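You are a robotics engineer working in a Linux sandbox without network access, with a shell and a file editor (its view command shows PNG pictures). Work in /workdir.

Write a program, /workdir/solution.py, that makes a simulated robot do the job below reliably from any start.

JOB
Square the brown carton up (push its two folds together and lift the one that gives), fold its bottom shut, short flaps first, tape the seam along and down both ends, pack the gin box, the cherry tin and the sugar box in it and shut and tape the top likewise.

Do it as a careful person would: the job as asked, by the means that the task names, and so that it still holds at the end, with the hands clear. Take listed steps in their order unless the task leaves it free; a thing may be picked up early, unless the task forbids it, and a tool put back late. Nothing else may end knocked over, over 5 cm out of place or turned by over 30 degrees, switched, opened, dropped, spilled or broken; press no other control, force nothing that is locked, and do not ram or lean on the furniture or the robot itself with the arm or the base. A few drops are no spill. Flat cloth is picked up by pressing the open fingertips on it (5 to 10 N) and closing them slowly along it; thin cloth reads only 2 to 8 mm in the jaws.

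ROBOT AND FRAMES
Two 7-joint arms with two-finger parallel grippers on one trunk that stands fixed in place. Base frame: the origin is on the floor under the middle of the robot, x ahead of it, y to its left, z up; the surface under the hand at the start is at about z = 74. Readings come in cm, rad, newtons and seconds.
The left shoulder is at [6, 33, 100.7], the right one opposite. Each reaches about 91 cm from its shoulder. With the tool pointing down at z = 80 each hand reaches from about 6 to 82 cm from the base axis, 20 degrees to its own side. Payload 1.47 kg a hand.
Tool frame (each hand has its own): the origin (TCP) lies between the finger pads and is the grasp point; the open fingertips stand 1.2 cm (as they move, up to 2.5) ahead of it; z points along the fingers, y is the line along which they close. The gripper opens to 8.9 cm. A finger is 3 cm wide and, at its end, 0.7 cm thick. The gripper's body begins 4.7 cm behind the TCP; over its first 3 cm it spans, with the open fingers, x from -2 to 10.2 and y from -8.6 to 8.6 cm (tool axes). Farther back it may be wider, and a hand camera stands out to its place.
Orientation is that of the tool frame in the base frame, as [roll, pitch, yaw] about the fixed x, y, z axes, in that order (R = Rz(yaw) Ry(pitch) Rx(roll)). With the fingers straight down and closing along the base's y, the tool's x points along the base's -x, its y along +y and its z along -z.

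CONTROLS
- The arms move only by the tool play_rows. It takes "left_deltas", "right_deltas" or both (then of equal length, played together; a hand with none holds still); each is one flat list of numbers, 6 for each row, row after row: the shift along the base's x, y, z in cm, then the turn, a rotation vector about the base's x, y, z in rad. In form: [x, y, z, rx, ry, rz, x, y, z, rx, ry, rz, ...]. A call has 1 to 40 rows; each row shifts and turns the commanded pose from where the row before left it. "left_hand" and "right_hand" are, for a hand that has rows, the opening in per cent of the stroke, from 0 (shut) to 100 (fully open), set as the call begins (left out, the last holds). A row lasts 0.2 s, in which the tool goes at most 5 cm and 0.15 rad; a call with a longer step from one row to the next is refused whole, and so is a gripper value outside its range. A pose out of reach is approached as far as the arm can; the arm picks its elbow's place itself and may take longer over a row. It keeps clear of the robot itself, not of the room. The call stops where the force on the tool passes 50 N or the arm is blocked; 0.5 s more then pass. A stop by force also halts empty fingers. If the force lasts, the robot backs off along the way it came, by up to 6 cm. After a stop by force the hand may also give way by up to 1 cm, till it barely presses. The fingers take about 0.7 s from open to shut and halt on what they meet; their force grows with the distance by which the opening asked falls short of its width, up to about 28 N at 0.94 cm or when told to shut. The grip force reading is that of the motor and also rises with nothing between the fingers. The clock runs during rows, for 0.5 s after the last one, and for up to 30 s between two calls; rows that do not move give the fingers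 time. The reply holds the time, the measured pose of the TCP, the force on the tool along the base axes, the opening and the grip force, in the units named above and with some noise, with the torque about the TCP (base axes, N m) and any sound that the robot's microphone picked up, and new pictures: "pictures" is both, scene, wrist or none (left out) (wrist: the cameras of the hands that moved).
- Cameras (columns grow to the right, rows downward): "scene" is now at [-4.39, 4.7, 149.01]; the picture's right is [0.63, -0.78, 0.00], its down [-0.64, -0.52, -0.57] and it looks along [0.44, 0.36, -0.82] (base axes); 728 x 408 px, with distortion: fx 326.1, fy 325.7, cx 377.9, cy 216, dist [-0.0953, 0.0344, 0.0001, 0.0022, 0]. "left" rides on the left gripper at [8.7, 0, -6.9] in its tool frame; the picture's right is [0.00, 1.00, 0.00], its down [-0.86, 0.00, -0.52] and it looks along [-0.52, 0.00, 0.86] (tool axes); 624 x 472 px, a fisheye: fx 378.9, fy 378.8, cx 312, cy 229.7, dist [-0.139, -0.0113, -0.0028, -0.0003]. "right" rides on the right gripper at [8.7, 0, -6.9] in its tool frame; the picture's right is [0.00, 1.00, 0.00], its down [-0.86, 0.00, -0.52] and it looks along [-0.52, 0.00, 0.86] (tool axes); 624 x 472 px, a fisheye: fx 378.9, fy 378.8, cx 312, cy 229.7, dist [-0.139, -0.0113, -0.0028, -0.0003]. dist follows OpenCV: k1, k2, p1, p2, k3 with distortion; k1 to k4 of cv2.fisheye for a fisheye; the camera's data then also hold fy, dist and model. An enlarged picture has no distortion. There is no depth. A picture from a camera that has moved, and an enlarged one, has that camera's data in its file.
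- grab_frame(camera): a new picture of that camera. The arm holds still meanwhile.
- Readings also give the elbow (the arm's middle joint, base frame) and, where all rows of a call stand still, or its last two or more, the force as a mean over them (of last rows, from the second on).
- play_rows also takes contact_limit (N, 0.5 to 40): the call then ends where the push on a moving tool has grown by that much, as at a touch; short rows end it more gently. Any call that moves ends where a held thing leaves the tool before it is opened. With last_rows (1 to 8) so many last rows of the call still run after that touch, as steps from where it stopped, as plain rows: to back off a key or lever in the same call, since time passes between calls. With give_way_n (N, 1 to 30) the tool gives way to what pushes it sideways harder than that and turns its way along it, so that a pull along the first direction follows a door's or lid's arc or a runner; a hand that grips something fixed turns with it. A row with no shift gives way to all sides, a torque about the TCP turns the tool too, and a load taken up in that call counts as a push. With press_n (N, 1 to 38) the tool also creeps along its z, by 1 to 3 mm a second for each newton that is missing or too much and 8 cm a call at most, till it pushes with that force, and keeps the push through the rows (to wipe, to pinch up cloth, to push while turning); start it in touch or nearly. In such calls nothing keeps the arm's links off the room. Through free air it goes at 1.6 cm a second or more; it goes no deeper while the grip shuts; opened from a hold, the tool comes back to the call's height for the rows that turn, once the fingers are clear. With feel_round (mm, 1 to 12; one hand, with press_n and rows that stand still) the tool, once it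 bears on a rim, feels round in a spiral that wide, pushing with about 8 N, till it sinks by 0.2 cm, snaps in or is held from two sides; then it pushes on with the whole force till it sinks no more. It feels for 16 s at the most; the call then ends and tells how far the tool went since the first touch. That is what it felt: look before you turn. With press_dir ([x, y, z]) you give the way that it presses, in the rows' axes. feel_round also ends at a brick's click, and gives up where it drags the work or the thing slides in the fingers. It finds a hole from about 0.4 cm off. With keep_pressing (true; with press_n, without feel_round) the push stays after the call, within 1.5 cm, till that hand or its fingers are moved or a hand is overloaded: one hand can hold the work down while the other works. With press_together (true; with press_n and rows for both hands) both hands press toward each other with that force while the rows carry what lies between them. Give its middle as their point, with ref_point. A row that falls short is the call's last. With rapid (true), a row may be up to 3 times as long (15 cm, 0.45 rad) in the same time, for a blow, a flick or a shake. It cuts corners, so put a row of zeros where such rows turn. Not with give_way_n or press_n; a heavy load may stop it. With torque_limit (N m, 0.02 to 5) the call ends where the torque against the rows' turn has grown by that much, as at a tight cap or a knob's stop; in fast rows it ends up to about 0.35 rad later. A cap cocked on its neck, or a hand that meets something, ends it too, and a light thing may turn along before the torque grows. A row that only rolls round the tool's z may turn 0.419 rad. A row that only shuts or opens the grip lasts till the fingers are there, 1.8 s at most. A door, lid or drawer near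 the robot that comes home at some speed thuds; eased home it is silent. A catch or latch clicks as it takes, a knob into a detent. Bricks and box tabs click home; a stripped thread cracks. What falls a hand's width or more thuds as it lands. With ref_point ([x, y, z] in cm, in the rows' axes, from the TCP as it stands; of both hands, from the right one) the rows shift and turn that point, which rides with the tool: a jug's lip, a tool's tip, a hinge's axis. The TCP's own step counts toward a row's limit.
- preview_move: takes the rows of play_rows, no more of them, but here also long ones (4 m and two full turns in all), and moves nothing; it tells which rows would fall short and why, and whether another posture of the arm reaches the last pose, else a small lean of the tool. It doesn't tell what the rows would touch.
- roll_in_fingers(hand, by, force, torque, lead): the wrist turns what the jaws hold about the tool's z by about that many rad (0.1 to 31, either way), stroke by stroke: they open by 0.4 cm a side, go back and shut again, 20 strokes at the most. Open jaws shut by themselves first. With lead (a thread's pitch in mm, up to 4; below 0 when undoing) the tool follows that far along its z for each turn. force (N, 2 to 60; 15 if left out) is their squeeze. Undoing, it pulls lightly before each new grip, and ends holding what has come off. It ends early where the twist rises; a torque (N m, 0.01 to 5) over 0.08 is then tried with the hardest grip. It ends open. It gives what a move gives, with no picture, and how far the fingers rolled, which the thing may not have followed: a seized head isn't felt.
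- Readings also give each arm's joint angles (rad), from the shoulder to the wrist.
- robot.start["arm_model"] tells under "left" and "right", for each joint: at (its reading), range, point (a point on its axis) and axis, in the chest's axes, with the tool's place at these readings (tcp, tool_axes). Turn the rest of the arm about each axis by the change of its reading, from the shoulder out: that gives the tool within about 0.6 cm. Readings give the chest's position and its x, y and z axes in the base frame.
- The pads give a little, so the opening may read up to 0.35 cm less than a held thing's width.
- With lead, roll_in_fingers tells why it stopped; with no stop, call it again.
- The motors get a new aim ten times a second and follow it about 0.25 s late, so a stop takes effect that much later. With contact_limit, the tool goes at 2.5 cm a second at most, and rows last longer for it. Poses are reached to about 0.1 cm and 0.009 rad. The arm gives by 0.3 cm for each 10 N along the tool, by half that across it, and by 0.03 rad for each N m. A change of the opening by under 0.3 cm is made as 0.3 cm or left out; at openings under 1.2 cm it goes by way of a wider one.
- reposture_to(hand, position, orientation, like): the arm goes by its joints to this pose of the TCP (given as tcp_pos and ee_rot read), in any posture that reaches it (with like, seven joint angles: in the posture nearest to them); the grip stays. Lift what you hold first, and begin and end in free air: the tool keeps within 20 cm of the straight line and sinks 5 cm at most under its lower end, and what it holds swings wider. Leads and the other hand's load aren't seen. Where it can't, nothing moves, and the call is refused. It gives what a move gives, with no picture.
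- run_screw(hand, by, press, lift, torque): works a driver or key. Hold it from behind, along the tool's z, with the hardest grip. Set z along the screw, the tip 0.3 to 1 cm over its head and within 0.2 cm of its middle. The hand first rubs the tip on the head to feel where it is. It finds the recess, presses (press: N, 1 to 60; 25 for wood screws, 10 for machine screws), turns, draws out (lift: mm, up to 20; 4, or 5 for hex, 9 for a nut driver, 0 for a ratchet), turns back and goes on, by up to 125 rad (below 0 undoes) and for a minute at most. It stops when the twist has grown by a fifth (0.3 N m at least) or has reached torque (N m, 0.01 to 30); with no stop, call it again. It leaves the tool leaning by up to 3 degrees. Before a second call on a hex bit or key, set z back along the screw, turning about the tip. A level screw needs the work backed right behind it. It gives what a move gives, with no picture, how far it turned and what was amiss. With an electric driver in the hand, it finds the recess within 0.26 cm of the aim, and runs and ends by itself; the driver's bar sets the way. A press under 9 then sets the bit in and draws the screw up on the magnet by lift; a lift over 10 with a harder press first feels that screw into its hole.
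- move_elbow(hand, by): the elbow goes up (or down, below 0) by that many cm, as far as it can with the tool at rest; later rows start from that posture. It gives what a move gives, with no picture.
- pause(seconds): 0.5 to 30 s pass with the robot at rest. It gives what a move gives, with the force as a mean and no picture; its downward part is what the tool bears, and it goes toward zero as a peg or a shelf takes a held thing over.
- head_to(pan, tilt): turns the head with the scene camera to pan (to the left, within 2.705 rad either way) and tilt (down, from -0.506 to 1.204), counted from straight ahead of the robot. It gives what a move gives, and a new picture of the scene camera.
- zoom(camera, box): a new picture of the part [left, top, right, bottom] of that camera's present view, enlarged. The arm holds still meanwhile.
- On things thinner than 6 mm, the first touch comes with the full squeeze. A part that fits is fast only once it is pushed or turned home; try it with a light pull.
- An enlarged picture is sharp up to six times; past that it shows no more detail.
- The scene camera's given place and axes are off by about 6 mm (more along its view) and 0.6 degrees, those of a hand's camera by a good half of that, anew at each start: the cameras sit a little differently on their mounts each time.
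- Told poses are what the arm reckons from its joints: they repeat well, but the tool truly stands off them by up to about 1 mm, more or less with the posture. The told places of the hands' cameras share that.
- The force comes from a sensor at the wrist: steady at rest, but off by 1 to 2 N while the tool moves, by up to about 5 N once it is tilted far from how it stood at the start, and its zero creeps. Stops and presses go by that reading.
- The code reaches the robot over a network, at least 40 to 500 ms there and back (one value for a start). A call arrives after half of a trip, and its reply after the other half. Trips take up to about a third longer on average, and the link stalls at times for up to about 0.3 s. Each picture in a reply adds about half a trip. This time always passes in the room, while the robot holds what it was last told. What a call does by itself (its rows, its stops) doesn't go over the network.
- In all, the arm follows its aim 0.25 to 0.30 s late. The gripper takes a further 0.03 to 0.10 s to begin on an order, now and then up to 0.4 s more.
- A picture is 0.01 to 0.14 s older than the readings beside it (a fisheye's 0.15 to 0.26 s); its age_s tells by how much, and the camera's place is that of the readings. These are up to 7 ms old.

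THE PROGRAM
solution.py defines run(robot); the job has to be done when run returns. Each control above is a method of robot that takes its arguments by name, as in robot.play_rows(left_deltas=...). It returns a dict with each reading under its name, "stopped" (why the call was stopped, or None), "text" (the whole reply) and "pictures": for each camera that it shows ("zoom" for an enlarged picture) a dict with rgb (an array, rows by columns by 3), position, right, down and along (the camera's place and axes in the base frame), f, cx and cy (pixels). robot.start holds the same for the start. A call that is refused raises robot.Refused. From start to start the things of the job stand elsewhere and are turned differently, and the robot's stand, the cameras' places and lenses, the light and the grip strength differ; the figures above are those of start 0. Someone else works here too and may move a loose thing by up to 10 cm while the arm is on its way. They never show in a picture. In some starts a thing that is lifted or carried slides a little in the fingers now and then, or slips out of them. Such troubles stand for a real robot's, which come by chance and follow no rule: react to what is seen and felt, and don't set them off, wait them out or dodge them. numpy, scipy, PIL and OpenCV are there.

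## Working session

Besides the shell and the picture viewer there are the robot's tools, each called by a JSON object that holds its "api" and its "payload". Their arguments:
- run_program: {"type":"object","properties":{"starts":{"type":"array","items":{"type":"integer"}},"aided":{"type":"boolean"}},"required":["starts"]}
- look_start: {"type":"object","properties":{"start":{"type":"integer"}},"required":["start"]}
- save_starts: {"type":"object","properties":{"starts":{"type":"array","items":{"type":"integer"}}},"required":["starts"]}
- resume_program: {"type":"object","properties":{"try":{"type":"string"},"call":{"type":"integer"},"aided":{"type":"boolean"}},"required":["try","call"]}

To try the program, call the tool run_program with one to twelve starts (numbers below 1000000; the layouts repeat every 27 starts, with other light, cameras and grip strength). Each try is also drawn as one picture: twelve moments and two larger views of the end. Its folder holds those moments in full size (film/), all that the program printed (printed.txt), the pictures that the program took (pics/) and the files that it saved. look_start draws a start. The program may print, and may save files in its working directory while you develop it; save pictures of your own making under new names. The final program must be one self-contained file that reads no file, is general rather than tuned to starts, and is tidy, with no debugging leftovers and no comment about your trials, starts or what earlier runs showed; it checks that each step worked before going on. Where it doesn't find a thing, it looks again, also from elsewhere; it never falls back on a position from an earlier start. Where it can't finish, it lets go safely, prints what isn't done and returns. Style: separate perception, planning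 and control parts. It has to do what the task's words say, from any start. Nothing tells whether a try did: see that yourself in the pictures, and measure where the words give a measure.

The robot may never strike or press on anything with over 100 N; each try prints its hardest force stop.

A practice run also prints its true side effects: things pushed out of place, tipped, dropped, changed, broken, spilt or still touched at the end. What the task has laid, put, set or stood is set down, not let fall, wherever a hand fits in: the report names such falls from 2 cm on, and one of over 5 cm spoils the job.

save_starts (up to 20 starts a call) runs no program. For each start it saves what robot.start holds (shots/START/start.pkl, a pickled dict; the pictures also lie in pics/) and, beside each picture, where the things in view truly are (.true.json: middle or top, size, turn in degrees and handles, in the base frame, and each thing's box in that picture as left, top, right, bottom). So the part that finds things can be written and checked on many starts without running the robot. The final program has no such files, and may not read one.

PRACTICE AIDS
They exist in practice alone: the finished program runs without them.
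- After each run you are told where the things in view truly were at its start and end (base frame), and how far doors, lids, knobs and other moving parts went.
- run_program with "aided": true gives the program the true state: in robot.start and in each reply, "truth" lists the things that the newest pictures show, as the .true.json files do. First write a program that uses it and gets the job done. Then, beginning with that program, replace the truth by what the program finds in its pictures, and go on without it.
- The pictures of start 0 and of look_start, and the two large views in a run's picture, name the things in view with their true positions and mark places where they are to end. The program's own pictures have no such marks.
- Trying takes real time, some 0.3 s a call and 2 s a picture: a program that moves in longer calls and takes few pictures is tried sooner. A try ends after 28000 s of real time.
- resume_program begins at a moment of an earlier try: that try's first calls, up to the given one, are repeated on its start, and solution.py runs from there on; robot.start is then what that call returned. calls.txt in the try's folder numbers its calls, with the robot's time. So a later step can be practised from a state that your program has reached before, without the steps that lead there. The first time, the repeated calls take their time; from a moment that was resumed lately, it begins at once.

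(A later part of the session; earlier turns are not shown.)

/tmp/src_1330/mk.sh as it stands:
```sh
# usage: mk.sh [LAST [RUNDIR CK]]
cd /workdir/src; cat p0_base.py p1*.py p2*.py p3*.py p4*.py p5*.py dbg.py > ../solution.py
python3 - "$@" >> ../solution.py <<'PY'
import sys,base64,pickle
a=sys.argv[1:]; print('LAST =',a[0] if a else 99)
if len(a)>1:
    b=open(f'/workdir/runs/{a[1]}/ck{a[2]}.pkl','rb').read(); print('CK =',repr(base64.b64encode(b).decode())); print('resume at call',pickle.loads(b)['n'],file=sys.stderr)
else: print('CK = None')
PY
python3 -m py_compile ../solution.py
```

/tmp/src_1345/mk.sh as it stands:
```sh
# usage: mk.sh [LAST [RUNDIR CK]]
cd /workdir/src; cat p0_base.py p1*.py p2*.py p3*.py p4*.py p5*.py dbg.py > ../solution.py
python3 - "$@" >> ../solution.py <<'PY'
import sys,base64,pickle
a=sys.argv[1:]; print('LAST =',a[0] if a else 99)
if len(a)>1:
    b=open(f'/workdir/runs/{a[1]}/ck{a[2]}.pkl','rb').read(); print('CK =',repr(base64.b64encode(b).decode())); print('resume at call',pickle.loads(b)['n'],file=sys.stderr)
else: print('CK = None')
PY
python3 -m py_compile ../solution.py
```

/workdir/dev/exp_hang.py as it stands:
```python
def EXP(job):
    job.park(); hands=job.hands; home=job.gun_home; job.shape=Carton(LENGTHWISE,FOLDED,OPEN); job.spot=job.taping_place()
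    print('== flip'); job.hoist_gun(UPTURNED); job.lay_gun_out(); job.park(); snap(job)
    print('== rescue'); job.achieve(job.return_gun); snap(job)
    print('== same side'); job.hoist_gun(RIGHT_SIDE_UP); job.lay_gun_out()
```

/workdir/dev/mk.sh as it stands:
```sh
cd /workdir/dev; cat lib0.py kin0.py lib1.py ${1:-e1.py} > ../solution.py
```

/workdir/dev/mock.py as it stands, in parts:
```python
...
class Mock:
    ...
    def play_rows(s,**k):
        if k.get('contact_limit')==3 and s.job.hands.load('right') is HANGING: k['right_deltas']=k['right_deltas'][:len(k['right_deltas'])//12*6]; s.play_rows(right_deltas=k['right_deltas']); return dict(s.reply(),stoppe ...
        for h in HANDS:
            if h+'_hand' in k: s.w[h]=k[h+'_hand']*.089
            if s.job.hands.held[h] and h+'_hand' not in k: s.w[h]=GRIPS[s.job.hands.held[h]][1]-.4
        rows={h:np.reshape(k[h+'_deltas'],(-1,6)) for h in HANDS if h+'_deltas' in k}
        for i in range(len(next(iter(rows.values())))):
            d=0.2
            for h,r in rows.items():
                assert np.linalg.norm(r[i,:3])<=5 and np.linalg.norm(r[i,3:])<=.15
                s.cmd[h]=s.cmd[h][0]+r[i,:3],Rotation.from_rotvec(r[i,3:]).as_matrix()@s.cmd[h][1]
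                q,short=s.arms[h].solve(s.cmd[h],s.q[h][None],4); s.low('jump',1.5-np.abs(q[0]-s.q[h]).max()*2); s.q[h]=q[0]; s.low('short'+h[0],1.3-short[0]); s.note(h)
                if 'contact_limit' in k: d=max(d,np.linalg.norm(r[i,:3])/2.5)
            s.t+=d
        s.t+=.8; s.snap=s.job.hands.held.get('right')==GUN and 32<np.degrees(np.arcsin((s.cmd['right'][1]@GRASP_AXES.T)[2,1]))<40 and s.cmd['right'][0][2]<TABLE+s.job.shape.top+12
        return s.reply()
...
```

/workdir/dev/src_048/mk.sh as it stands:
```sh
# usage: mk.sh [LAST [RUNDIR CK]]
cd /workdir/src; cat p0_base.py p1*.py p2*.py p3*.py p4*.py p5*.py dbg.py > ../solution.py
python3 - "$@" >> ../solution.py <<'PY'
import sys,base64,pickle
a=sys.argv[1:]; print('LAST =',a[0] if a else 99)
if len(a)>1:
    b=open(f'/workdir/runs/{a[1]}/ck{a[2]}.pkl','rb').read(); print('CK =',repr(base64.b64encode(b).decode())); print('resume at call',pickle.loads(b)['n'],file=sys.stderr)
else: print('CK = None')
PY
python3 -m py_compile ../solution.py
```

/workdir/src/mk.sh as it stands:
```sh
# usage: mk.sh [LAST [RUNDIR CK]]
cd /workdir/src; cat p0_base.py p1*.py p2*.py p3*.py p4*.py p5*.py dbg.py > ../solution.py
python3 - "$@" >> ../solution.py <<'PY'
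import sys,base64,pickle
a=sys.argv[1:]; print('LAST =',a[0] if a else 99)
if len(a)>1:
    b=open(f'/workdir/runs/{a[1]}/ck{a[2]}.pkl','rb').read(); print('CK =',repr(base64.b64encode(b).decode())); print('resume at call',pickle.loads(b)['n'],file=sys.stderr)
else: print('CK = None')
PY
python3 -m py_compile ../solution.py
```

```bash
cd /workdir; sed -i "s|k\['right_deltas'\]\[:len(k\['right_deltas'\])//12\*6\]|k['right_deltas'][:14*6]|" dev/mock.py; sh src/mk.sh; (timeout 250 python3 dev/mock.py -r 15 18 0 26 24 > /tmp/m1.txt 2>&1 &  timeout 250 python3 dev/mock.py -r 2 17 11 6 9 > /tmp/m2.txt 2>&1; wait); cat /tmp/m1.txt /tmp/m2.txt | cut -c1-150
```

```text
start 15 front 49 left 52 back 88
   0 survey (64.1 9.1 -18.9) l=-2.3 mast3/repo
     True (72.3 -21.8 0.0) -> (55.0 -26.6 -1.2) SWUNG
   1 rescue (60.2 -2.2 -19.1) jump=0.5 
     True (72.9 -24.3 -34.3) -> (55.0 -26.6 -1.2) SWUNG
      T there is no getting at the handle of the tape gun
     False (90.5 -32.9 172.7) -> (90.5 -32.9 172.7) 
     False (72.3 -42.4 80.0) -> (55.0 -26.6 -1.2) SWUNG
      T there is no getting at the handle of the tape gun
     True (81.8 -16.7 -94.7) -> (81.8 -16.7 -94.7) 
   sim 205 cpu 7 repostures 17
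start 18 front 18 left 58 back 66
   split 0 r 2 [ 2.3 -0.9 -1.3  1.8 -0.9  1.6 -0.5] [ 0.5  0.  -0.   1.8  0.   1.3  2. ]
     True (37.8 -19.1 0.0) -> (38.2 -9.7 -19.0) SWUNG
      T there is no getting at the handle of the tape gun
     True (34.6 -3.0 -28.0) -> (34.6 -3.0 -28.0) 
     False (57.1 -16.8 -177.0) -> (38.2 -9.7 -19.0) SWUNG
     False (51.5 -4.0 -80.0) -> (38.2 -9.7 -19.0) SWUNG
      T there is no getting at the handle of the tape gun
     True (60.2 -2.9 -118.4) -> (60.2 -2.9 -118.4) 
   sim 210 cpu 6 repostures 19
start 0 front 28 left 59 back 78
     True (46.1 -15.9 0.0) -> (44.7 -14.0 -10.9) SWUNG
   split 2 r 2 [-0.6 -1.   0.2  2.2  0.2  1.9 -0.6] [ 1.8 -1.  -1.1  2.4 -1.2  1.2 -2.2]
     True (49.7 -13.8 16.7) -> (44.7 -14.0 -10.9) SWUNG
     False (64.4 -6.9 -158.7) -> (44.7 -14.0 -10.9) SWUNG
      T there is no getting at the handle of the tape gun
     False (55.3 -2.2 -80.0) -> (55.3 -2.2 -80.0) 
      T there is no getting at the handle of the tape gun
     True (67.2 -4.3 -144.1) -> (67.2 -4.3 -144.1) 
   sim 198 cpu 6 repostures 19
start 26 front 31 left 52 back 80
     True (39.9 -24.8 0.0) -> (45.4 -22.4 -1.8) SWUNG
     True (47.6 -18.2 -37.8) -> (45.4 -22.4 -1.8) SWUNG
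     False (65.3 -19.5 173.6) -> (45.4 -22.4 -1.8) SWUNG
     False (57.4 -10.7 -80.0) -> (45.4 -22.4 -1.8) SWUNG
     True (57.2 -12.6 -115.5) -> (45.4 -22.4 -1.8) SWUNG
   sim 309 cpu 10 repostures 23
start 24 front 32 left 53 back 82
     True (46.5 -28.1 0.0) -> (48.2 -20.4 -10.7) SWUNG
     True (48.1 -30.7 44.0) -> (48.2 -20.4 -10.7) SWUNG
     False (72.5 -23.3 -159.3) -> (48.2 -20.4 -10.7) SWUNG
     False (53.6 -35.8 80.0) -> (48.2 -20.4 -10.7) SWUNG
     True (64.4 -11.7 -122.7) -> (48.2 -20.4 -10.7) SWUNG
   sim 306 cpu 9 repostures 22
start 2 front 38 left 47 back 74
   split 1 r 2 [ 1.9 -0.7 -1.3  1.6 -0.6  1.7 -2.6] [-0.1  0.3  0.2  1.3 -0.1  1.6  0. ]
     True (56.4 -29.0 0.0) -> (53.3 -29.2 5.7) SWUNG
     True (50.4 -20.6 -40.2) -> (53.3 -29.2 5.7) SWUNG
   2 rescue (50.0 6.0 1.2) jump=0.5  shortr=1.0 
     False (76.7 -35.8 130.6) -> (53.3 -29.2 5.7) SWUNG
   3 rescue (50.0 6.0 1.2) jump=0.5  shortr=1.0 
     False (61.7 -16.2 -80.0) -> (53.3 -29.2 5.7) SWUNG
     True (67.7 -20.2 -109.2) -> (53.3 -29.2 5.7) SWUNG
   5 rescue (50.0 6.0 1.2) jump=0.5  shortr=1.0 
   sim 317 cpu 7 repostures 23
start 17 front 32 left 51 back 78
     True (51.6 -16.3 0.0) -> (48.6 -22.7 3.1) SWUNG
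     True (55.8 -30.3 36.1) -> (48.6 -22.7 3.1) SWUNG
     False (67.9 -16.1 -121.0) -> (48.6 -22.7 3.1) SWUNG
     False (55.3 -14.0 -80.0) -> (48.6 -22.7 3.1) SWUNG
   split 5 r 2 [ 0.5  0.6 -0.2  0.7  0.1  1.8 -0.4] [-1.9 -0.6  1.6  1.4  0.6  1.7 -0.3]
     True (64.5 -7.6 -132.2) -> (48.6 -22.7 3.1) SWUNG
   sim 311 cpu 7 repostures 23
start 11 front 38 left 53 back 83
     True (61.5 -20.5 0.0) -> (56.0 -23.5 -5.1) SWUNG
     True (63.8 -26.0 24.5) -> (56.0 -23.5 -5.1) SWUNG
      T there is no getting at the handle of the tape gun
     False (83.2 -13.6 -154.4) -> (83.2 -13.6 -154.4) 
     False (69.8 -16.9 -80.0) -> (56.0 -23.5 -5.1) SWUNG
     True (77.8 -19.3 -117.2) -> (56.0 -23.5 -5.1) SWUNG
   sim 254 cpu 6 repostures 19
start 6 front 32 left 45 back 78
   0 survey (53.6 3.8 31.4) l=-0.7 sing0/repo
     True (51.9 -30.4 0.0) -> (48.5 -31.2 12.0) SWUNG
     True (52.0 -32.6 4.9) -> (48.5 -31.2 12.0) SWUNG
   2 rescue (50.0 6.0 1.2) r=-0.6 sing0/play jump=0.2  shortr=0.4 
     False (75.3 -33.8 166.1) -> (48.5 -31.2 12.0) SWUNG
     False (56.6 -37.7 80.0) -> (48.5 -31.2 12.0) SWUNG
   4 rescue (50.0 6.0 1.2) r=-0.6 sing0/play jump=0.2  shortr=0.4 
     True (76.7 -29.3 -164.4) -> (48.5 -31.2 12.0) SWUNG
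   5 rescue (50.0 6.0 1.2) r=-0.6 sing0/play fix=0.1  jump=0.2  shortr=0.4 
   sim 313 cpu 10 repostures 22
start 9 front 43 left 48 back 91
     True (60.5 -24.8 0.0) -> (54.1 -29.3 6.0) SWUNG
     True (73.2 -26.9 -34.0) -> (54.1 -29.3 6.0) SWUNG
      T there is no getting at the handle of the tape gun
     False (89.4 -27.1 -174.3) -> (89.4 -27.1 -174.3) 
      T there is no getting at the handle of the tape gun
     False (78.7 -35.0 80.0) -> (78.7 -35.0 80.0) 
     True (79.0 -16.0 -116.8) -> (54.1 -29.3 6.0) SWUNG
   sim 195 cpu 8 repostures 16
```

```bash
cd /workdir; sh src/mk.sh 0; cat dev/exp_hang.py >> solution.py
```

```text
(no output)
```

{"api": "run_program", "payload": {"starts": [18,2], "aided": true}}

```text
start 18: the program ran to its end; ended at 222 s after 97 calls; force stops 0; side effects: none; picture: runs/078_start18/film.png
truly, at the start (base frame, cm): brown carton middle [37.8, 24.4, 74.2], turned -92.0 degrees; gin box middle [58.6, 54.4, 75.7], turned 1.0 degrees; brown carton inside top [33.4, 24.6, 82.3], turned -92.0 degrees; cherry tin middle [39.1, 51.5, 76.0], turned -19.0 degrees; sugar box middle [28.7, 46.4, 75.7], turned 6.0 degrees; brown carton left bottom flap middle [29.3, 28.8, 74.8], turned to 0.0 degrees (shut 90.0, open 0.0); brown carton left wall middle [38.0, 28.4, 74.8], turned to 2.0 degrees (shut 90.0, open 0.0); brown carton left top flap middle [46.7, 28.0, 74.8], turned to 0.0 degrees (shut 90.0, open 0.0); brown carton front bottom flap middle [28.7, 24.8, 74.2], turned to 0.0 degrees (shut 90.0, open 0.0); brown carton back wall middle [37.2, 8.4, 75.1], turned to 178.0 degrees (shut 90.0, open 0.0); brown carton back top flap middle [46.3, 8.0, 75.1], turned to 0.0 degrees (shut 90.0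, open 0.0); brown carton back bottom flap middle [28.0, 8.8, 75.1], turned to 0.0 degrees (shut 90.0, open 0.0); brown carton front top flap middle [46.9, 24.0, 74.2], turned to 0.0 degrees (shut 90.0, open 0.0); red tape gun middle [47.4, -10.4, 76.9], turned -19.0 degrees; leaflet middle [75.3, 16.8, 87.3], turned -89.0 degrees
truly, at the end (base frame, cm): gin box middle [58.6, 54.4, 75.7], turned 1.0 degrees; brown carton inside top [33.4, 24.6, 82.3], turned -92.0 degrees; cherry tin middle [39.1, 51.5, 76.0], turned -19.0 degrees; sugar box middle [28.7, 46.4, 75.7], turned 6.0 degrees; brown carton right wall middle [37.0, 4.4, 74.5], turned to 2.0 degrees (shut 90.0, open 0.0); red tape gun middle [47.5, -10.9, 76.9], turned -19.0 degrees; brown carton right bottom flap middle [28.3, 4.8, 74.5], turned to -0.0 degrees (shut 90.0, open 0.0); brown carton back wall middle [37.2, 8.4, 75.1], turned to 178.0 degrees (shut 90.0, open 0.0); brown carton right top flap middle [45.7, 4.1, 74.5], turned to -0.0 degrees (shut 90.0, open 0.0); brown carton back bottom flap middle [28.0, 8.8, 75.1], turned to 0.0 degrees (shut 90.0, open 0.0); brown carton back top flap middle [46.3, 8.0, 75.1], turned to 0.0 degrees (shut 90.0, open 0.0); bar caddy middle [47.4, -36.7, 76.9], turned -90.0 degrees; brown carton front bottom flap middle [28.7, 24.8, 74.2], turned to 0.0 degrees (shut 90.0, open 0.0); brown carton front top flap middle [46.9, 24.0, 74.2], turned to 0.0 degrees (shut 90.0, open 0.0); brown carton left wall middle [38.0, 28.4, 74.8], turned to 2.0 degrees (shut 90.0, open 0.0); brown carton left bottom flap middle [29.3, 28.8, 74.8], turned to 0.0 degrees (shut 90.0, open 0.0)
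truly, parts that move: brown carton left bottom flap turns from 90 (shut) to 0 (open) degrees: 0 at the start, 0 to 0 on the way, 0 at the end; brown carton left wall turns from 90 (shut) to 0 (open) degrees: 2 at the start, 2 to 2 on the way, 2 at the end; brown carton left top flap turns from 90 (shut) to 0 (open) degrees: 0 at the start, 0 to 0 on the way, 0 at the end; brown carton front bottom flap turns from 90 (shut) to 0 (open) degrees: 0 at the start, 0 to 0 on the way, 0 at the end; brown carton back wall turns from 90 (shut) to 0 (open) degrees: 178 at the start, 178 to 178 on the way, 178 at the end; brown carton back top flap turns from 90 (shut) to 0 (open) degrees: 0 at the start, 0 to 0 on the way, 0 at the end; brown carton back bottom flap turns from 90 (shut) to 0 (open) degrees: 0 at the start, 0 to 0 on the way, 0 at the end; brown carton front top flap turns from 90 (shut) to 0 (open) degrees: 0 at the start, 0 to 0 on the way, 0 at the end
END after 0 survey call 97 real 351

start 2: the program ran to its end; ended at 253 s after 92 calls; force stops 0; side effects: none; picture: runs/078_start2/film.png
truly, at the start (base frame, cm): brown carton middle [56.7, 10.7, 74.2], turned -97.0 degrees; gin box middle [69.2, 39.9, 75.7], turned 172.0 degrees; brown carton inside top [52.3, 11.2, 82.3], turned -97.0 degrees; cherry tin middle [54.4, 35.3, 76.0], turned 61.0 degrees; sugar box middle [44.2, 34.0, 75.7], turned -68.0 degrees; brown carton back bottom flap middle [45.6, -4.0, 75.1], turned to 0.0 degrees (shut 90.0, open 0.0); brown carton back wall middle [54.7, -5.2, 75.1], turned to 178.0 degrees (shut 90.0, open 0.0); brown carton back top flap middle [63.7, -6.4, 75.1], turned to 0.0 degrees (shut 90.0, open 0.0); brown carton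 front bottom flap middle [47.6, 11.8, 74.2], turned to 0.0 degrees (shut 90.0, open 0.0); brown carton left bottom flap middle [48.5, 15.7, 74.8], turned to 0.0 degrees (shut 90.0, open 0.0); brown carton left wall middle [57.2, 14.6, 74.8], turned to 2.0 degrees (shut 90.0, open 0.0); red tape gun middle [61.3, -26.1, 76.9], turned 5.0 degrees; brown carton front top flap middle [65.7, 9.5, 74.2], turned to 0.0 degrees (shut 90.0, open 0.0); brown carton left top flap middle [65.9, 13.5, 74.8], turned to 0.0 degrees (shut 90.0, open 0.0)
truly, at the end (base frame, cm): gin box middle [69.2, 39.9, 75.7], turned 172.0 degrees; brown carton inside top [52.3, 11.2, 82.3], turned -97.0 degrees; cherry tin middle [54.4, 35.3, 76.0], turned 61.0 degrees; sugar box middle [44.2, 34.0, 75.7], turned -68.0 degrees; red tape gun middle [61.5, -26.0, 76.9], turned 5.0 degrees; brown carton right wall middle [54.2, -9.2, 74.5], turned to 2.0 degrees (shut 90.0, open 0.0); brown carton right bottom flap middle [45.5, -8.1, 74.5], turned to -0.0 degrees (shut 90.0, open 0.0); brown carton right top flap middle [62.8, -10.3, 74.5], turned to -0.0 degrees (shut 90.0, open 0.0); brown carton back wall middle [54.7, -5.2, 75.1], turned to 178.0 degrees (shut 90.0, open 0.0); brown carton back bottom flap middle [45.6, -4.0, 75.1], turned to 0.0 degrees (shut 90.0, open 0.0); brown carton back top flap middle [63.7, -6.4, 75.1], turned to 0.0 degrees (shut 90.0, open 0.0); bar caddy middle [67.4, -51.5, 76.9], turned -90.0 degrees; brown carton front bottom flap middle [47.6, 11.8, 74.2], turned to 0.0 degrees (shut 90.0, open 0.0)
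truly, parts that move: brown carton back bottom flap turns from 90 (shut) to 0 (open) degrees: 0 at the start, 0 to 0 on the way, 0 at the end; brown carton back wall turns from 90 (shut) to 0 (open) degrees: 178 at the start, 178 to 178 on the way, 178 at the end; brown carton back top flap turns from 90 (shut) to 0 (open) degrees: 0 at the start, 0 to 0 on the way, 0 at the end; brown carton front bottom flap turns from 90 (shut) to 0 (open) degrees: 0 at the start, 0 to 0 on the way, 0 at the end; brown carton left bottom flap turns from 90 (shut) to 0 (open) degrees: 0 at the start, 0 to 0 on the way, 0 at the end; brown carton left wall turns from 90 (shut) to 0 (open) degrees: 2 at the start, 2 to 2 on the way, 2 at the end; brown carton front top flap turns from 90 (shut) to 0 (open) degrees: 0 at the start, 0 to 0 on the way, 0 at the end; brown carton left top flap turns from 90 (shut) to 0 (open) degrees: 0 at the start, 0 to 0 on the way, 0 at the end
END after 0 survey call 92 real 382
```

```bash
cd /workdir; for s in 18 2; do echo == $s; sed -n '/== flip/,$p' runs/078_start$s/log.txt | grep -v '^STOP\|^  repo\|^choose\|^at \|^\[' | sed 's/| l \[[^|]*|//' | cut -c1-120; done
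```

```text
== 18
== flip
hoist (38.1 -9.1 -18.5)
hoisted t 63.2  r [35.01, -8.08, 112.02] F[0.2, 0.4, -3.9] w2.18
  gun ([43.0, -9.2, 100.2], -20.0, 52, [[37.0, -8.9, 107.6]])
lay out (38.1 -9.1 -18.5) -36.15 [-0.08 -0.39  0.  ]
  gun ([37.8, -10.9, 100.1], 162.0, 53, [[43.7, -11.0, 107.6]])
slanted t 73.4  r [59.45, -16.32, 106.01] F[0.0, 0.4, -4.0] w2.18
  gun ([62.7, -19.2, 91.8], -16.0, 102, [[61.3, -17.0, 100.9]])
stood t 76.6  r [59.42, -16.36, 103.48] F[0.2, 0.6, -2.1] w2.18
lying t 93.1  r [35.17, -8.05, 80.55] F[0.5, 0.4, 0.6] w2.18
  gun ([47.4, -13.9, 77.6], -18.0, 176, [[39.1, -9.4, 78.3]])
laid t 94.7  r [34.9, -7.84, 78.69] F[0.1, 1.2, 3.6] w2.18
  gun ([47.1, -13.6, 76.7], -18.0, 176, [[38.7, -9.1, 76.1]])
  gun None
== rescue
sight tape gun (38.1 -9.1 -18.5) (38.2 -11.2 -40.2) 0.0 0.98
find tape gun (39.0 -9.2 -17.9) 0.96 upturned 
hoist (39.0 -9.2 -17.9)
hoisted t 124.2  r [35.99, -8.23, 112.06] F[0.4, 0.5, -4.4] w2.18
  gun ([42.5, -12.1, 100.2], -17.0, 130, [[37.3, -8.7, 107.4]])
lay out (38.1 -9.1 -18.5) -36.19 [-0.29 -0.32  0.01]
  gun ([39.2, -7.8, 100.3], 163.0, 131, [[44.5, -11.3, 107.4]])
slanted t 134.7  r [59.26, -16.31, 105.98] F[-0.2, 0.2, -3.6] w2.18
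  gun ([64.0, -16.2, 92.8], -21.0, 80, [[61.8, -17.2, 102.0]])
stood t 138.8  r [59.31, -16.3, 102.48] F[0.2, 0.3, -2.2] w2.18
lying t 154.0  r [35.21, -8.08, 80.62] F[-0.8, 0.4, 1.0] w2.18
  gun ([47.9, -10.7, 78.2], -19.0, 5, [[38.6, -9.3, 79.1]])
laid t 159.8  r [34.95, -7.96, 78.12] F[-0.4, -0.6, 3.7] w2.18
  gun ([47.6, -10.6, 76.9], -19.0, 0, [[38.2, -9.2, 76.9]])
sight tape gun (38.1 -9.1 -18.5) (38.4 -8.9 -18.8) 0.94 0.04
  gun ([47.6, -10.6, 76.9], -19.0, 0, [[38.2, -9.2, 76.9]])
== same side
hoist (38.4 -8.9 -18.8)
hoisted t 189.1  r [35.44, -7.88, 112.12] F[0.0, 0.5, -3.7] w2.18
  gun ([43.1, -8.8, 100.2], -20.0, 54, [[37.3, -8.6, 107.8]])
lay out (38.1 -9.1 -18.5) 35.12 [-0.07  0.43  0.02]
  gun ([53.5, -12.5, 100.2], -19.0, 53, [[47.6, -12.3, 107.7]])
slanted t 196.0  r [47.94, -12.52, 103.01] F[0.4, 0.5, -4.0] w2.18
  gun ([59.3, -14.7, 94.6], -19.0, 33, [[51.3, -13.7, 99.7]])
stood t 204.8  r [47.9, -12.36, 93.65] F[0.4, 1.7, -2.9] w2.18
lying t 213.2  r [35.25, -8.18, 80.64] F[0.6, 0.3, 0.6] w2.18
  gun ([48.0, -10.9, 77.9], -19.0, 5, [[38.6, -9.4, 78.7]])
laid t 217.3  r [34.99, -8.12, 78.59] F[0.7, -1.0, 5.7] w2.18
  gun ([47.5, -10.9, 76.9], -19.0, 0, [[38.1, -9.4, 76.9]])
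END after 0 survey call 97 real 351
== 2
== flip
hoist (52.3 -28.5 5.5)
hoisted t 74.2  r [49.17, -28.8, 112.07] F[0.1, 0.1, -4.2] w2.21
  gun ([54.9, -26.7, 99.2], 5.0, 63, [[50.8, -28.7, 107.5]])
lay out (52.3 -28.5 5.5) -23.89 [ 0.13 -0.26  0.01]
  gun ([54.4, -30.0, 99.2], -176.0, 63, [[58.5, -28.0, 107.5]])
slanted t 85.4  r [75.0, -26.3, 106.24] F[0.3, -0.1, -3.6] w2.21
  gun ([78.5, -27.7, 92.6], 8.0, 101, [[76.5, -26.2, 101.8]])
stood t 90.0  r [74.95, -26.32, 102.96] F[-0.2, 0.2, -1.6] w2.21
lying t 105.9  r [48.85, -28.82, 80.5] F[0.6, 0.3, 0.4] w2.21
  gun ([62.1, -29.3, 77.7], 6.0, 176, [[52.7, -28.5, 78.4]])
laid t 108.3  r [48.63, -28.84, 78.68] F[-0.8, 1.0, 3.5] w2.21
  gun ([61.9, -29.4, 76.9], 6.0, 179, [[52.4, -28.6, 76.8]])
  gun None
== rescue
sight tape gun (52.3 -28.5 5.5) (50.9 -28.6 -6.5) 0.0 1.0
find tape gun (53.2 -28.5 3.3) 0.73 upturned 
hoist (53.2 -28.5 3.3)
hoisted t 142.8  r [50.08, -28.85, 112.12] F[-0.4, -0.8, -4.4] w2.21
  gun ([56.0, -30.2, 99.9], 4.0, 119, [[51.4, -28.7, 108.1]])
lay out (52.3 -28.5 5.5) -25.15 [-0.04 -0.29  0.01]
  gun ([54.4, -26.7, 99.8], -174.0, 118, [[58.9, -28.0, 108.0]])
slanted t 153.8  r [74.97, -26.32, 106.29] F[-0.2, 0.4, -3.9] w2.21
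  gun ([78.3, -24.4, 93.4], 5.0, 79, [[76.6, -26.3, 102.5]])
stood t 159.2  r [74.99, -26.35, 102.21] F[-0.1, 0.3, -2.1] w2.21
lying t 175.0  r [48.77, -29.04, 80.42] F[0.4, 0.1, 0.2] w2.21
  gun ([61.0, -26.3, 77.9], 5.0, 4, [[51.9, -28.8, 78.6]])
laid t 177.3  r [48.56, -28.93, 78.64] F[0.5, -0.8, 2.7] w2.21
  gun ([60.7, -26.2, 76.9], 5.0, 0, [[51.5, -28.7, 76.9]])
sight tape gun (52.3 -28.5 5.5) (51.8 -28.6 5.1) 0.88 0.05
  gun ([60.7, -26.2, 76.9], 5.0, 0, [[51.5, -28.7, 76.9]])
== same side
hoist (51.8 -28.6 5.1)
hoisted t 210.3  r [48.67, -28.81, 112.05] F[0.3, 0.1, -4.2] w2.21
  gun ([54.5, -26.7, 99.4], 4.0, 61, [[50.2, -28.8, 107.6]])
lay out (52.3 -28.5 5.5) 21.51 [-0.07  0.24  0.01]
  gun ([65.9, -25.6, 99.5], 4.0, 61, [[61.6, -27.7, 107.7]])
slanted t 219.2  r [68.84, -26.95, 105.49] F[0.1, -0.1, -4.1] w2.21
  gun ([77.7, -24.5, 94.7], 5.0, 49, [[71.8, -26.8, 101.7]])
stood t 227.3  r [68.89, -27.01, 98.08] F[0.6, -0.4, -2.7] w2.21
lying t 239.5  r [48.77, -28.91, 80.5] F[-0.7, -0.3, 0.5] w2.21
  gun ([61.8, -26.0, 77.9], 5.0, 4, [[52.7, -28.6, 78.7]])
laid t 245.5  r [48.53, -28.82, 78.49] F[-1.5, -1.4, 4.9] w2.21
  gun ([61.5, -26.0, 76.9], 5.0, 0, [[52.3, -28.6, 76.9]])
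END after 0 survey call 92 real 382
```

```bash
cd /workdir; cp -r src /tmp/src_1430; sh src/mk.sh; python3 src/final.py /tmp/final_check.py; wc -l /tmp/final_check.py
```

```text
2315 lines; long: []
2314 /tmp/final_check.py
```

{"api": "run_program", "payload": {"starts": [81,98,107,92,99,105,75,76,77,78,79,80], "aided": true}}

```text
start 81: the program ran to its end; ended at 779 s after 451 calls; force stops 0; side effects: none; picture: runs/079_start81/film.png
truly, at the start (base frame, cm): brown carton middle [39.6, 23.5, 74.2], turned -70.0 degrees; gin box middle [53.5, 53.3, 75.7], turned -89.0 degrees; brown carton inside top [35.4, 21.9, 82.3], turned -70.0 degrees; cherry tin middle [39.7, 45.9, 76.0], turned -33.0 degrees; sugar box middle [62.4, 52.1, 75.7], turned -66.0 degrees; brown carton back wall middle [45.1, 8.5, 75.1], turned to 178.0 degrees (shut 90.0, open 0.0); brown carton back top flap middle [53.7, 11.6, 75.1], turned to 0.0 degrees (shut 90.0, open 0.0); brown carton back bottom flap middle [36.5, 5.3, 75.1], turned to 0.0 degrees (shut 90.0, open 0.0); red tape gun middle [53.2, -12.4, 76.9], turned -11.0 degrees; brown carton front top flap middle [48.1, 26.6, 74.2], turned to 0.0 degrees (shut 90.0, open 0.0); brown carton front bottom flap middle [31.0, 20.3, 74.2], turned to 0.0 degrees (shut 90.0, open 0.0); brown carton left wall middle [38.2, 27.2, 74.8], turned to 2.0 degrees (shut 90.0, open 0.0); brown carton left top flap middle [46.4, 30.3, 74.8], turned to 0.0 degrees (shut 90.0, open 0.0); brown carton left bottom flap middle [30.0, 24.2, 74.8], turned to 0.0 degrees (shut 90.0, open 0.0)
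truly, at the end (base frame, cm): brown carton middle [49.5, 17.0, 79.2], turned 2.0 degrees; gin box middle [50.7, 9.7, 76.4], turned -44.0 degrees; cherry tin middle [57.7, 11.6, 76.7], turned -105.0 degrees; sugar box middle [43.6, 5.8, 76.5], turned 47.0 degrees; brown carton left top flap middle [41.8, 8.6, 83.9], turned to 89.9 degrees (shut 90.0, open 0.0)
truly, parts that move: brown carton back wall turns from 90 (shut) to 0 (open) degrees: 178 at the start, 45 to 178 on the way, 91.1 at the end; brown carton back top flap turns from 90 (shut) to 0 (open) degrees: 0 at the start, -0.5 to 90.3 on the way, 90.2 at the end; brown carton back bottom flap turns from 90 (shut) to 0 (open) degrees: 0 at the start, -1.1 to 90.3 on the way, 90 at the end; brown carton front top flap turns from 90 (shut) to 0 (open) degrees: 0 at the start, 0 to 90.3 on the way, 90.2 at the end; brown carton front bottom flap turns from 90 (shut) to 0 (open) degrees: 0 at the start, -0.9 to 90.3 on the way, 90 at the end; brown carton left wall turns from 90 (shut) to 0 (open) degrees: 2 at the start, 2 to 135 on the way, 88.9 at the end; brown carton left top flap turns from 90 (shut) to 0 (open) degrees: 0 at the start, 0 to 125.2 on the way, 89.9 at the end; brown carton left bottom flap turns from 90 (shut) to 0 (open) degrees: 0 at the start, 0 to 153.6 on the way, 89.7 at the end
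The gun has to swing [ 1.94 -0.89 -0.98  2.34  1.73 -0.47 -0.23]
The posture was refused right [ 1.94 -0.89 -0.98  2.34  1.73 -0.47 -0.23] [ 0.54 -0.31  0.04  2.52 -1.06  0.58  1.57]
END after 20 park call 451 real 1435

start 98: the program ran to its end; ended at 832 s after 463 calls; force stops 0; side effects: none; picture: runs/079_start98/film.png
truly, at the start (base frame, cm): brown carton middle [50.8, 13.4, 74.2], turned -75.0 degrees; gin box middle [72.8, 44.0, 75.7], turned -76.0 degrees; brown carton inside top [46.5, 12.3, 82.3], turned -75.0 degrees; cherry tin middle [44.6, 40.4, 76.0], turned 12.0 degrees; sugar box middle [44.5, 32.6, 75.7], turned -3.0 degrees; brown carton back bottom flap middle [46.1, -4.4, 75.1], turned to 0.0 degrees (shut 90.0, open 0.0); brown carton back wall middle [54.9, -2.0, 75.1], turned to 178.0 degrees (shut 90.0, open 0.0); brown carton front bottom flap middle [41.9, 11.0, 74.2], turned to 0.0 degrees (shut 90.0, open 0.0); brown carton left bottom flap middle [41.3, 15.0, 74.8], turned to 0.0 degrees (shut 90.0, open 0.0); brown carton left wall middle [49.7, 17.3, 74.8], turned to 2.0 degrees (shut 90.0, open 0.0); brown carton back top flap middle [63.8, 0.4, 75.1], turned to 0.0 degrees (shut 90.0, open 0.0); brown carton front top flap middle [59.6, 15.8, 74.2], turned to 0.0 degrees (shut 90.0, open 0.0); brown carton left top flap middle [58.2, 19.6, 74.8], turned to 0.0 degrees (shut 90.0, open 0.0); red tape gun middle [58.6, -20.3, 76.9], turned 3.0 degrees
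truly, at the end (base frame, cm): brown carton middle [49.7, 13.8, 79.2], turned 2.0 degrees; gin box middle [49.2, 4.9, 76.4], turned 136.0 degrees; brown carton inside top [50.0, 5.6, 74.8], turned 2.0 degrees; cherry tin middle [42.6, 3.0, 76.7], turned 119.0 degrees; sugar box middle [56.5, 8.5, 76.5], turned -133.0 degrees
truly, parts that move: brown carton back bottom flap turns from 90 (shut) to 0 (open) degrees: 0 at the start, 0 to 90.3 on the way, 90 at the end; brown carton back wall turns from 90 (shut) to 0 (open) degrees: 178 at the start, 45 to 178 on the way, 91.1 at the end; brown carton front bottom flap turns from 90 (shut) to 0 (open) degrees: 0 at the start, 0 to 90.3 on the way, 90 at the end; brown carton left bottom flap turns from 90 (shut) to 0 (open) degrees: 0 at the start, 0 to 151.5 on the way, 89.7 at the end; brown carton left wall turns from 90 (shut) to 0 (open) degrees: 2 at the start, 2 to 135 on the way, 88.9 at the end; brown carton back top flap turns from 90 (shut) to 0 (open) degrees: 0 at the start, -0.4 to 90.3 on the way, 90.2 at the end; brown carton front top flap turns from 90 (shut) to 0 (open) degrees: 0 at the start, 0 to 90.3 on the way, 90.2 at the end; brown carton left top flap turns from 90 (shut) to 0 (open) degrees: 0 at the start, 0 to 123.8 on the way, 89.9 at the end
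END after 20 park call 463 real 1539

start 107: the program ran to its end; ended at 1019 s after 456 calls; force stops 0; side effects: none; picture: runs/079_start107/film.png
truly, at the start (base frame, cm): gin box middle [71.9, 44.2, 75.7], turned 48.0 degrees; brown carton inside top [50.5, 20.4, 82.3], turned -101.0 degrees; cherry tin middle [60.6, 45.9, 76.0], turned 19.0 degrees; sugar box middle [43.3, 44.1, 75.7], turned -117.0 degrees; brown carton back bottom flap middle [42.9, 5.6, 75.1], turned to 0.0 degrees (shut 90.0, open 0.0); brown carton back wall middle [51.8, 3.9, 75.1], turned to 178.0 degrees (shut 90.0, open 0.0); brown carton right bottom flap middle [42.5, 1.6, 74.5], turned to -0.0 degrees (shut 90.0, open 0.0); brown carton back top flap middle [60.8, 2.1, 75.1], turned to 0.0 degrees (shut 90.0, open 0.0); brown carton left bottom flap middle [47.1, 25.2, 74.8], turned to 0.0 degrees (shut 90.0, open 0.0); brown carton front bottom flap middle [45.9, 21.3, 74.2], turned to 0.0 degrees (shut 90.0, open 0.0); red tape gun middle [56.7, -21.8, 76.9], turned -2.0 degrees; brown carton left wall middle [55.7, 23.5, 74.8], turned to 2.0 degrees (shut 90.0, open 0.0); brown carton front top flap middle [63.9, 17.8, 74.2], turned to 0.0 degrees (shut 90.0, open 0.0); brown carton left top flap middle [64.2, 21.8, 74.8], turned to 0.0 degrees (shut 90.0, open 0.0)
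truly, at the end (base frame, cm): brown carton middle [49.3, 13.9, 79.2], turned 2.0 degrees; gin box middle [48.5, 5.0, 76.4], turned -45.0 degrees; brown carton inside top [49.6, 5.7, 74.8], turned 2.0 degrees; cherry tin middle [41.8, 2.5, 76.7], turned 127.0 degrees; sugar box middle [55.9, 8.5, 76.5], turned -133.0 degrees
truly, parts that move: brown carton back bottom flap turns from 90 (shut) to 0 (open) degrees: 0 at the start, 0 to 90.3 on the way, 90 at the end; brown carton back wall turns from 90 (shut) to 0 (open) degrees: 178 at the start, 45 to 178 on the way, 91.2 at the end; brown carton right bottom flap turns from 90 (shut) to 0 (open) degrees: -0 at the start, -0 to 151.4 on the way, 89.7 at the end; brown carton back top flap turns from 90 (shut) to 0 (open) degrees: 0 at the start, -0.1 to 90.3 on the way, 90.1 at the end; brown carton left bottom flap turns from 90 (shut) to 0 (open) degrees: 0 at the start, 0 to 152.6 on the way, 89.7 at the end; brown carton front bottom flap turns from 90 (shut) to 0 (open) degrees: 0 at the start, -0.2 to 90.3 on the way, 90 at the end; brown carton left wall turns from 90 (shut) to 0 (open) degrees: 2 at the start, 2 to 135 on the way, 88.8 at the end; brown carton front top flap turns from 90 (shut) to 0 (open) degrees: 0 at the start, 0 to 90.3 on the way, 90.2 at the end
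END after 20 park call 456 real 1738

start 92: the program ran to its end; ended at 853 s after 448 calls; force stops 0; side effects: none; picture: runs/079_start92/film.png
truly, at the start (base frame, cm): gin box middle [68.6, 40.5, 75.7], turned -122.0 degrees; brown carton inside top [56.7, 18.9, 82.3], turned -96.0 degrees; cherry tin middle [55.1, 37.9, 76.0], turned 75.0 degrees; sugar box middle [43.1, 39.7, 75.7], turned 179.0 degrees; brown carton back bottom flap middle [50.3, 3.5, 75.1], turned to 0.0 degrees (shut 90.0, open 0.0); brown carton back wall middle [59.3, 2.5, 75.1], turned to 178.0 degrees (shut 90.0, open 0.0); brown carton front bottom flap middle [52.0, 19.4, 74.2], turned to 0.0 degrees (shut 90.0, open 0.0); brown carton left bottom flap middle [52.9, 23.4, 74.8], turned to 0.0 degrees (shut 90.0, open 0.0); brown carton left wall middle [61.6, 22.4, 74.8], turned to 2.0 degrees (shut 90.0, open 0.0); brown carton back top flap middle [68.4, 1.5, 75.1], turned to 0.0 degrees (shut 90.0, open 0.0)
truly, at the end (base frame, cm): brown carton middle [49.9, 13.3, 79.2], turned 2.0 degrees; gin box middle [49.7, 4.4, 76.4], turned 135.0 degrees; brown carton inside top [50.2, 5.1, 74.8], turned 2.0 degrees; cherry tin middle [42.8, 2.3, 76.7], turned -177.0 degrees; sugar box middle [57.1, 8.3, 76.5], turned 47.0 degrees
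truly, parts that move: brown carton back bottom flap turns from 90 (shut) to 0 (open) degrees: 0 at the start, 0 to 90.3 on the way, 90 at the end; brown carton back wall turns from 90 (shut) to 0 (open) degrees: 178 at the start, 45 to 178 on the way, 91.2 at the end; brown carton front bottom flap turns from 90 (shut) to 0 (open) degrees: 0 at the start, -0.2 to 90.3 on the way, 90 at the end; brown carton left bottom flap turns from 90 (shut) to 0 (open) degrees: 0 at the start, 0 to 152.4 on the way, 89.7 at the end; brown carton left wall turns from 90 (shut) to 0 (open) degrees: 2 at the start, 2 to 135 on the way, 88.8 at the end; brown carton back top flap turns from 90 (shut) to 0 (open) degrees: 0 at the start, -0.5 to 90.3 on the way, 90.1 at the end; brown carton left top flap turns from 90 (shut) to 0 (open) degrees: 0 at the start, 0 to 125.2 on the way, 90 at the end; brown carton front top flap turns from 90 (shut) to 0 (open) degrees: 0 at the start, 0 to 90.3 on the way, 90.2 at the end
The gun has to swing [ 1.2  -0.69 -0.68  2.5   0.31  0.2   1.3 ]
END after 20 park call 448 real 1565

start 99: the program ran to its end; ended at 959 s after 498 calls; force stops 0; side effects: kit taper is still touched; picture: runs/079_start99/film.png
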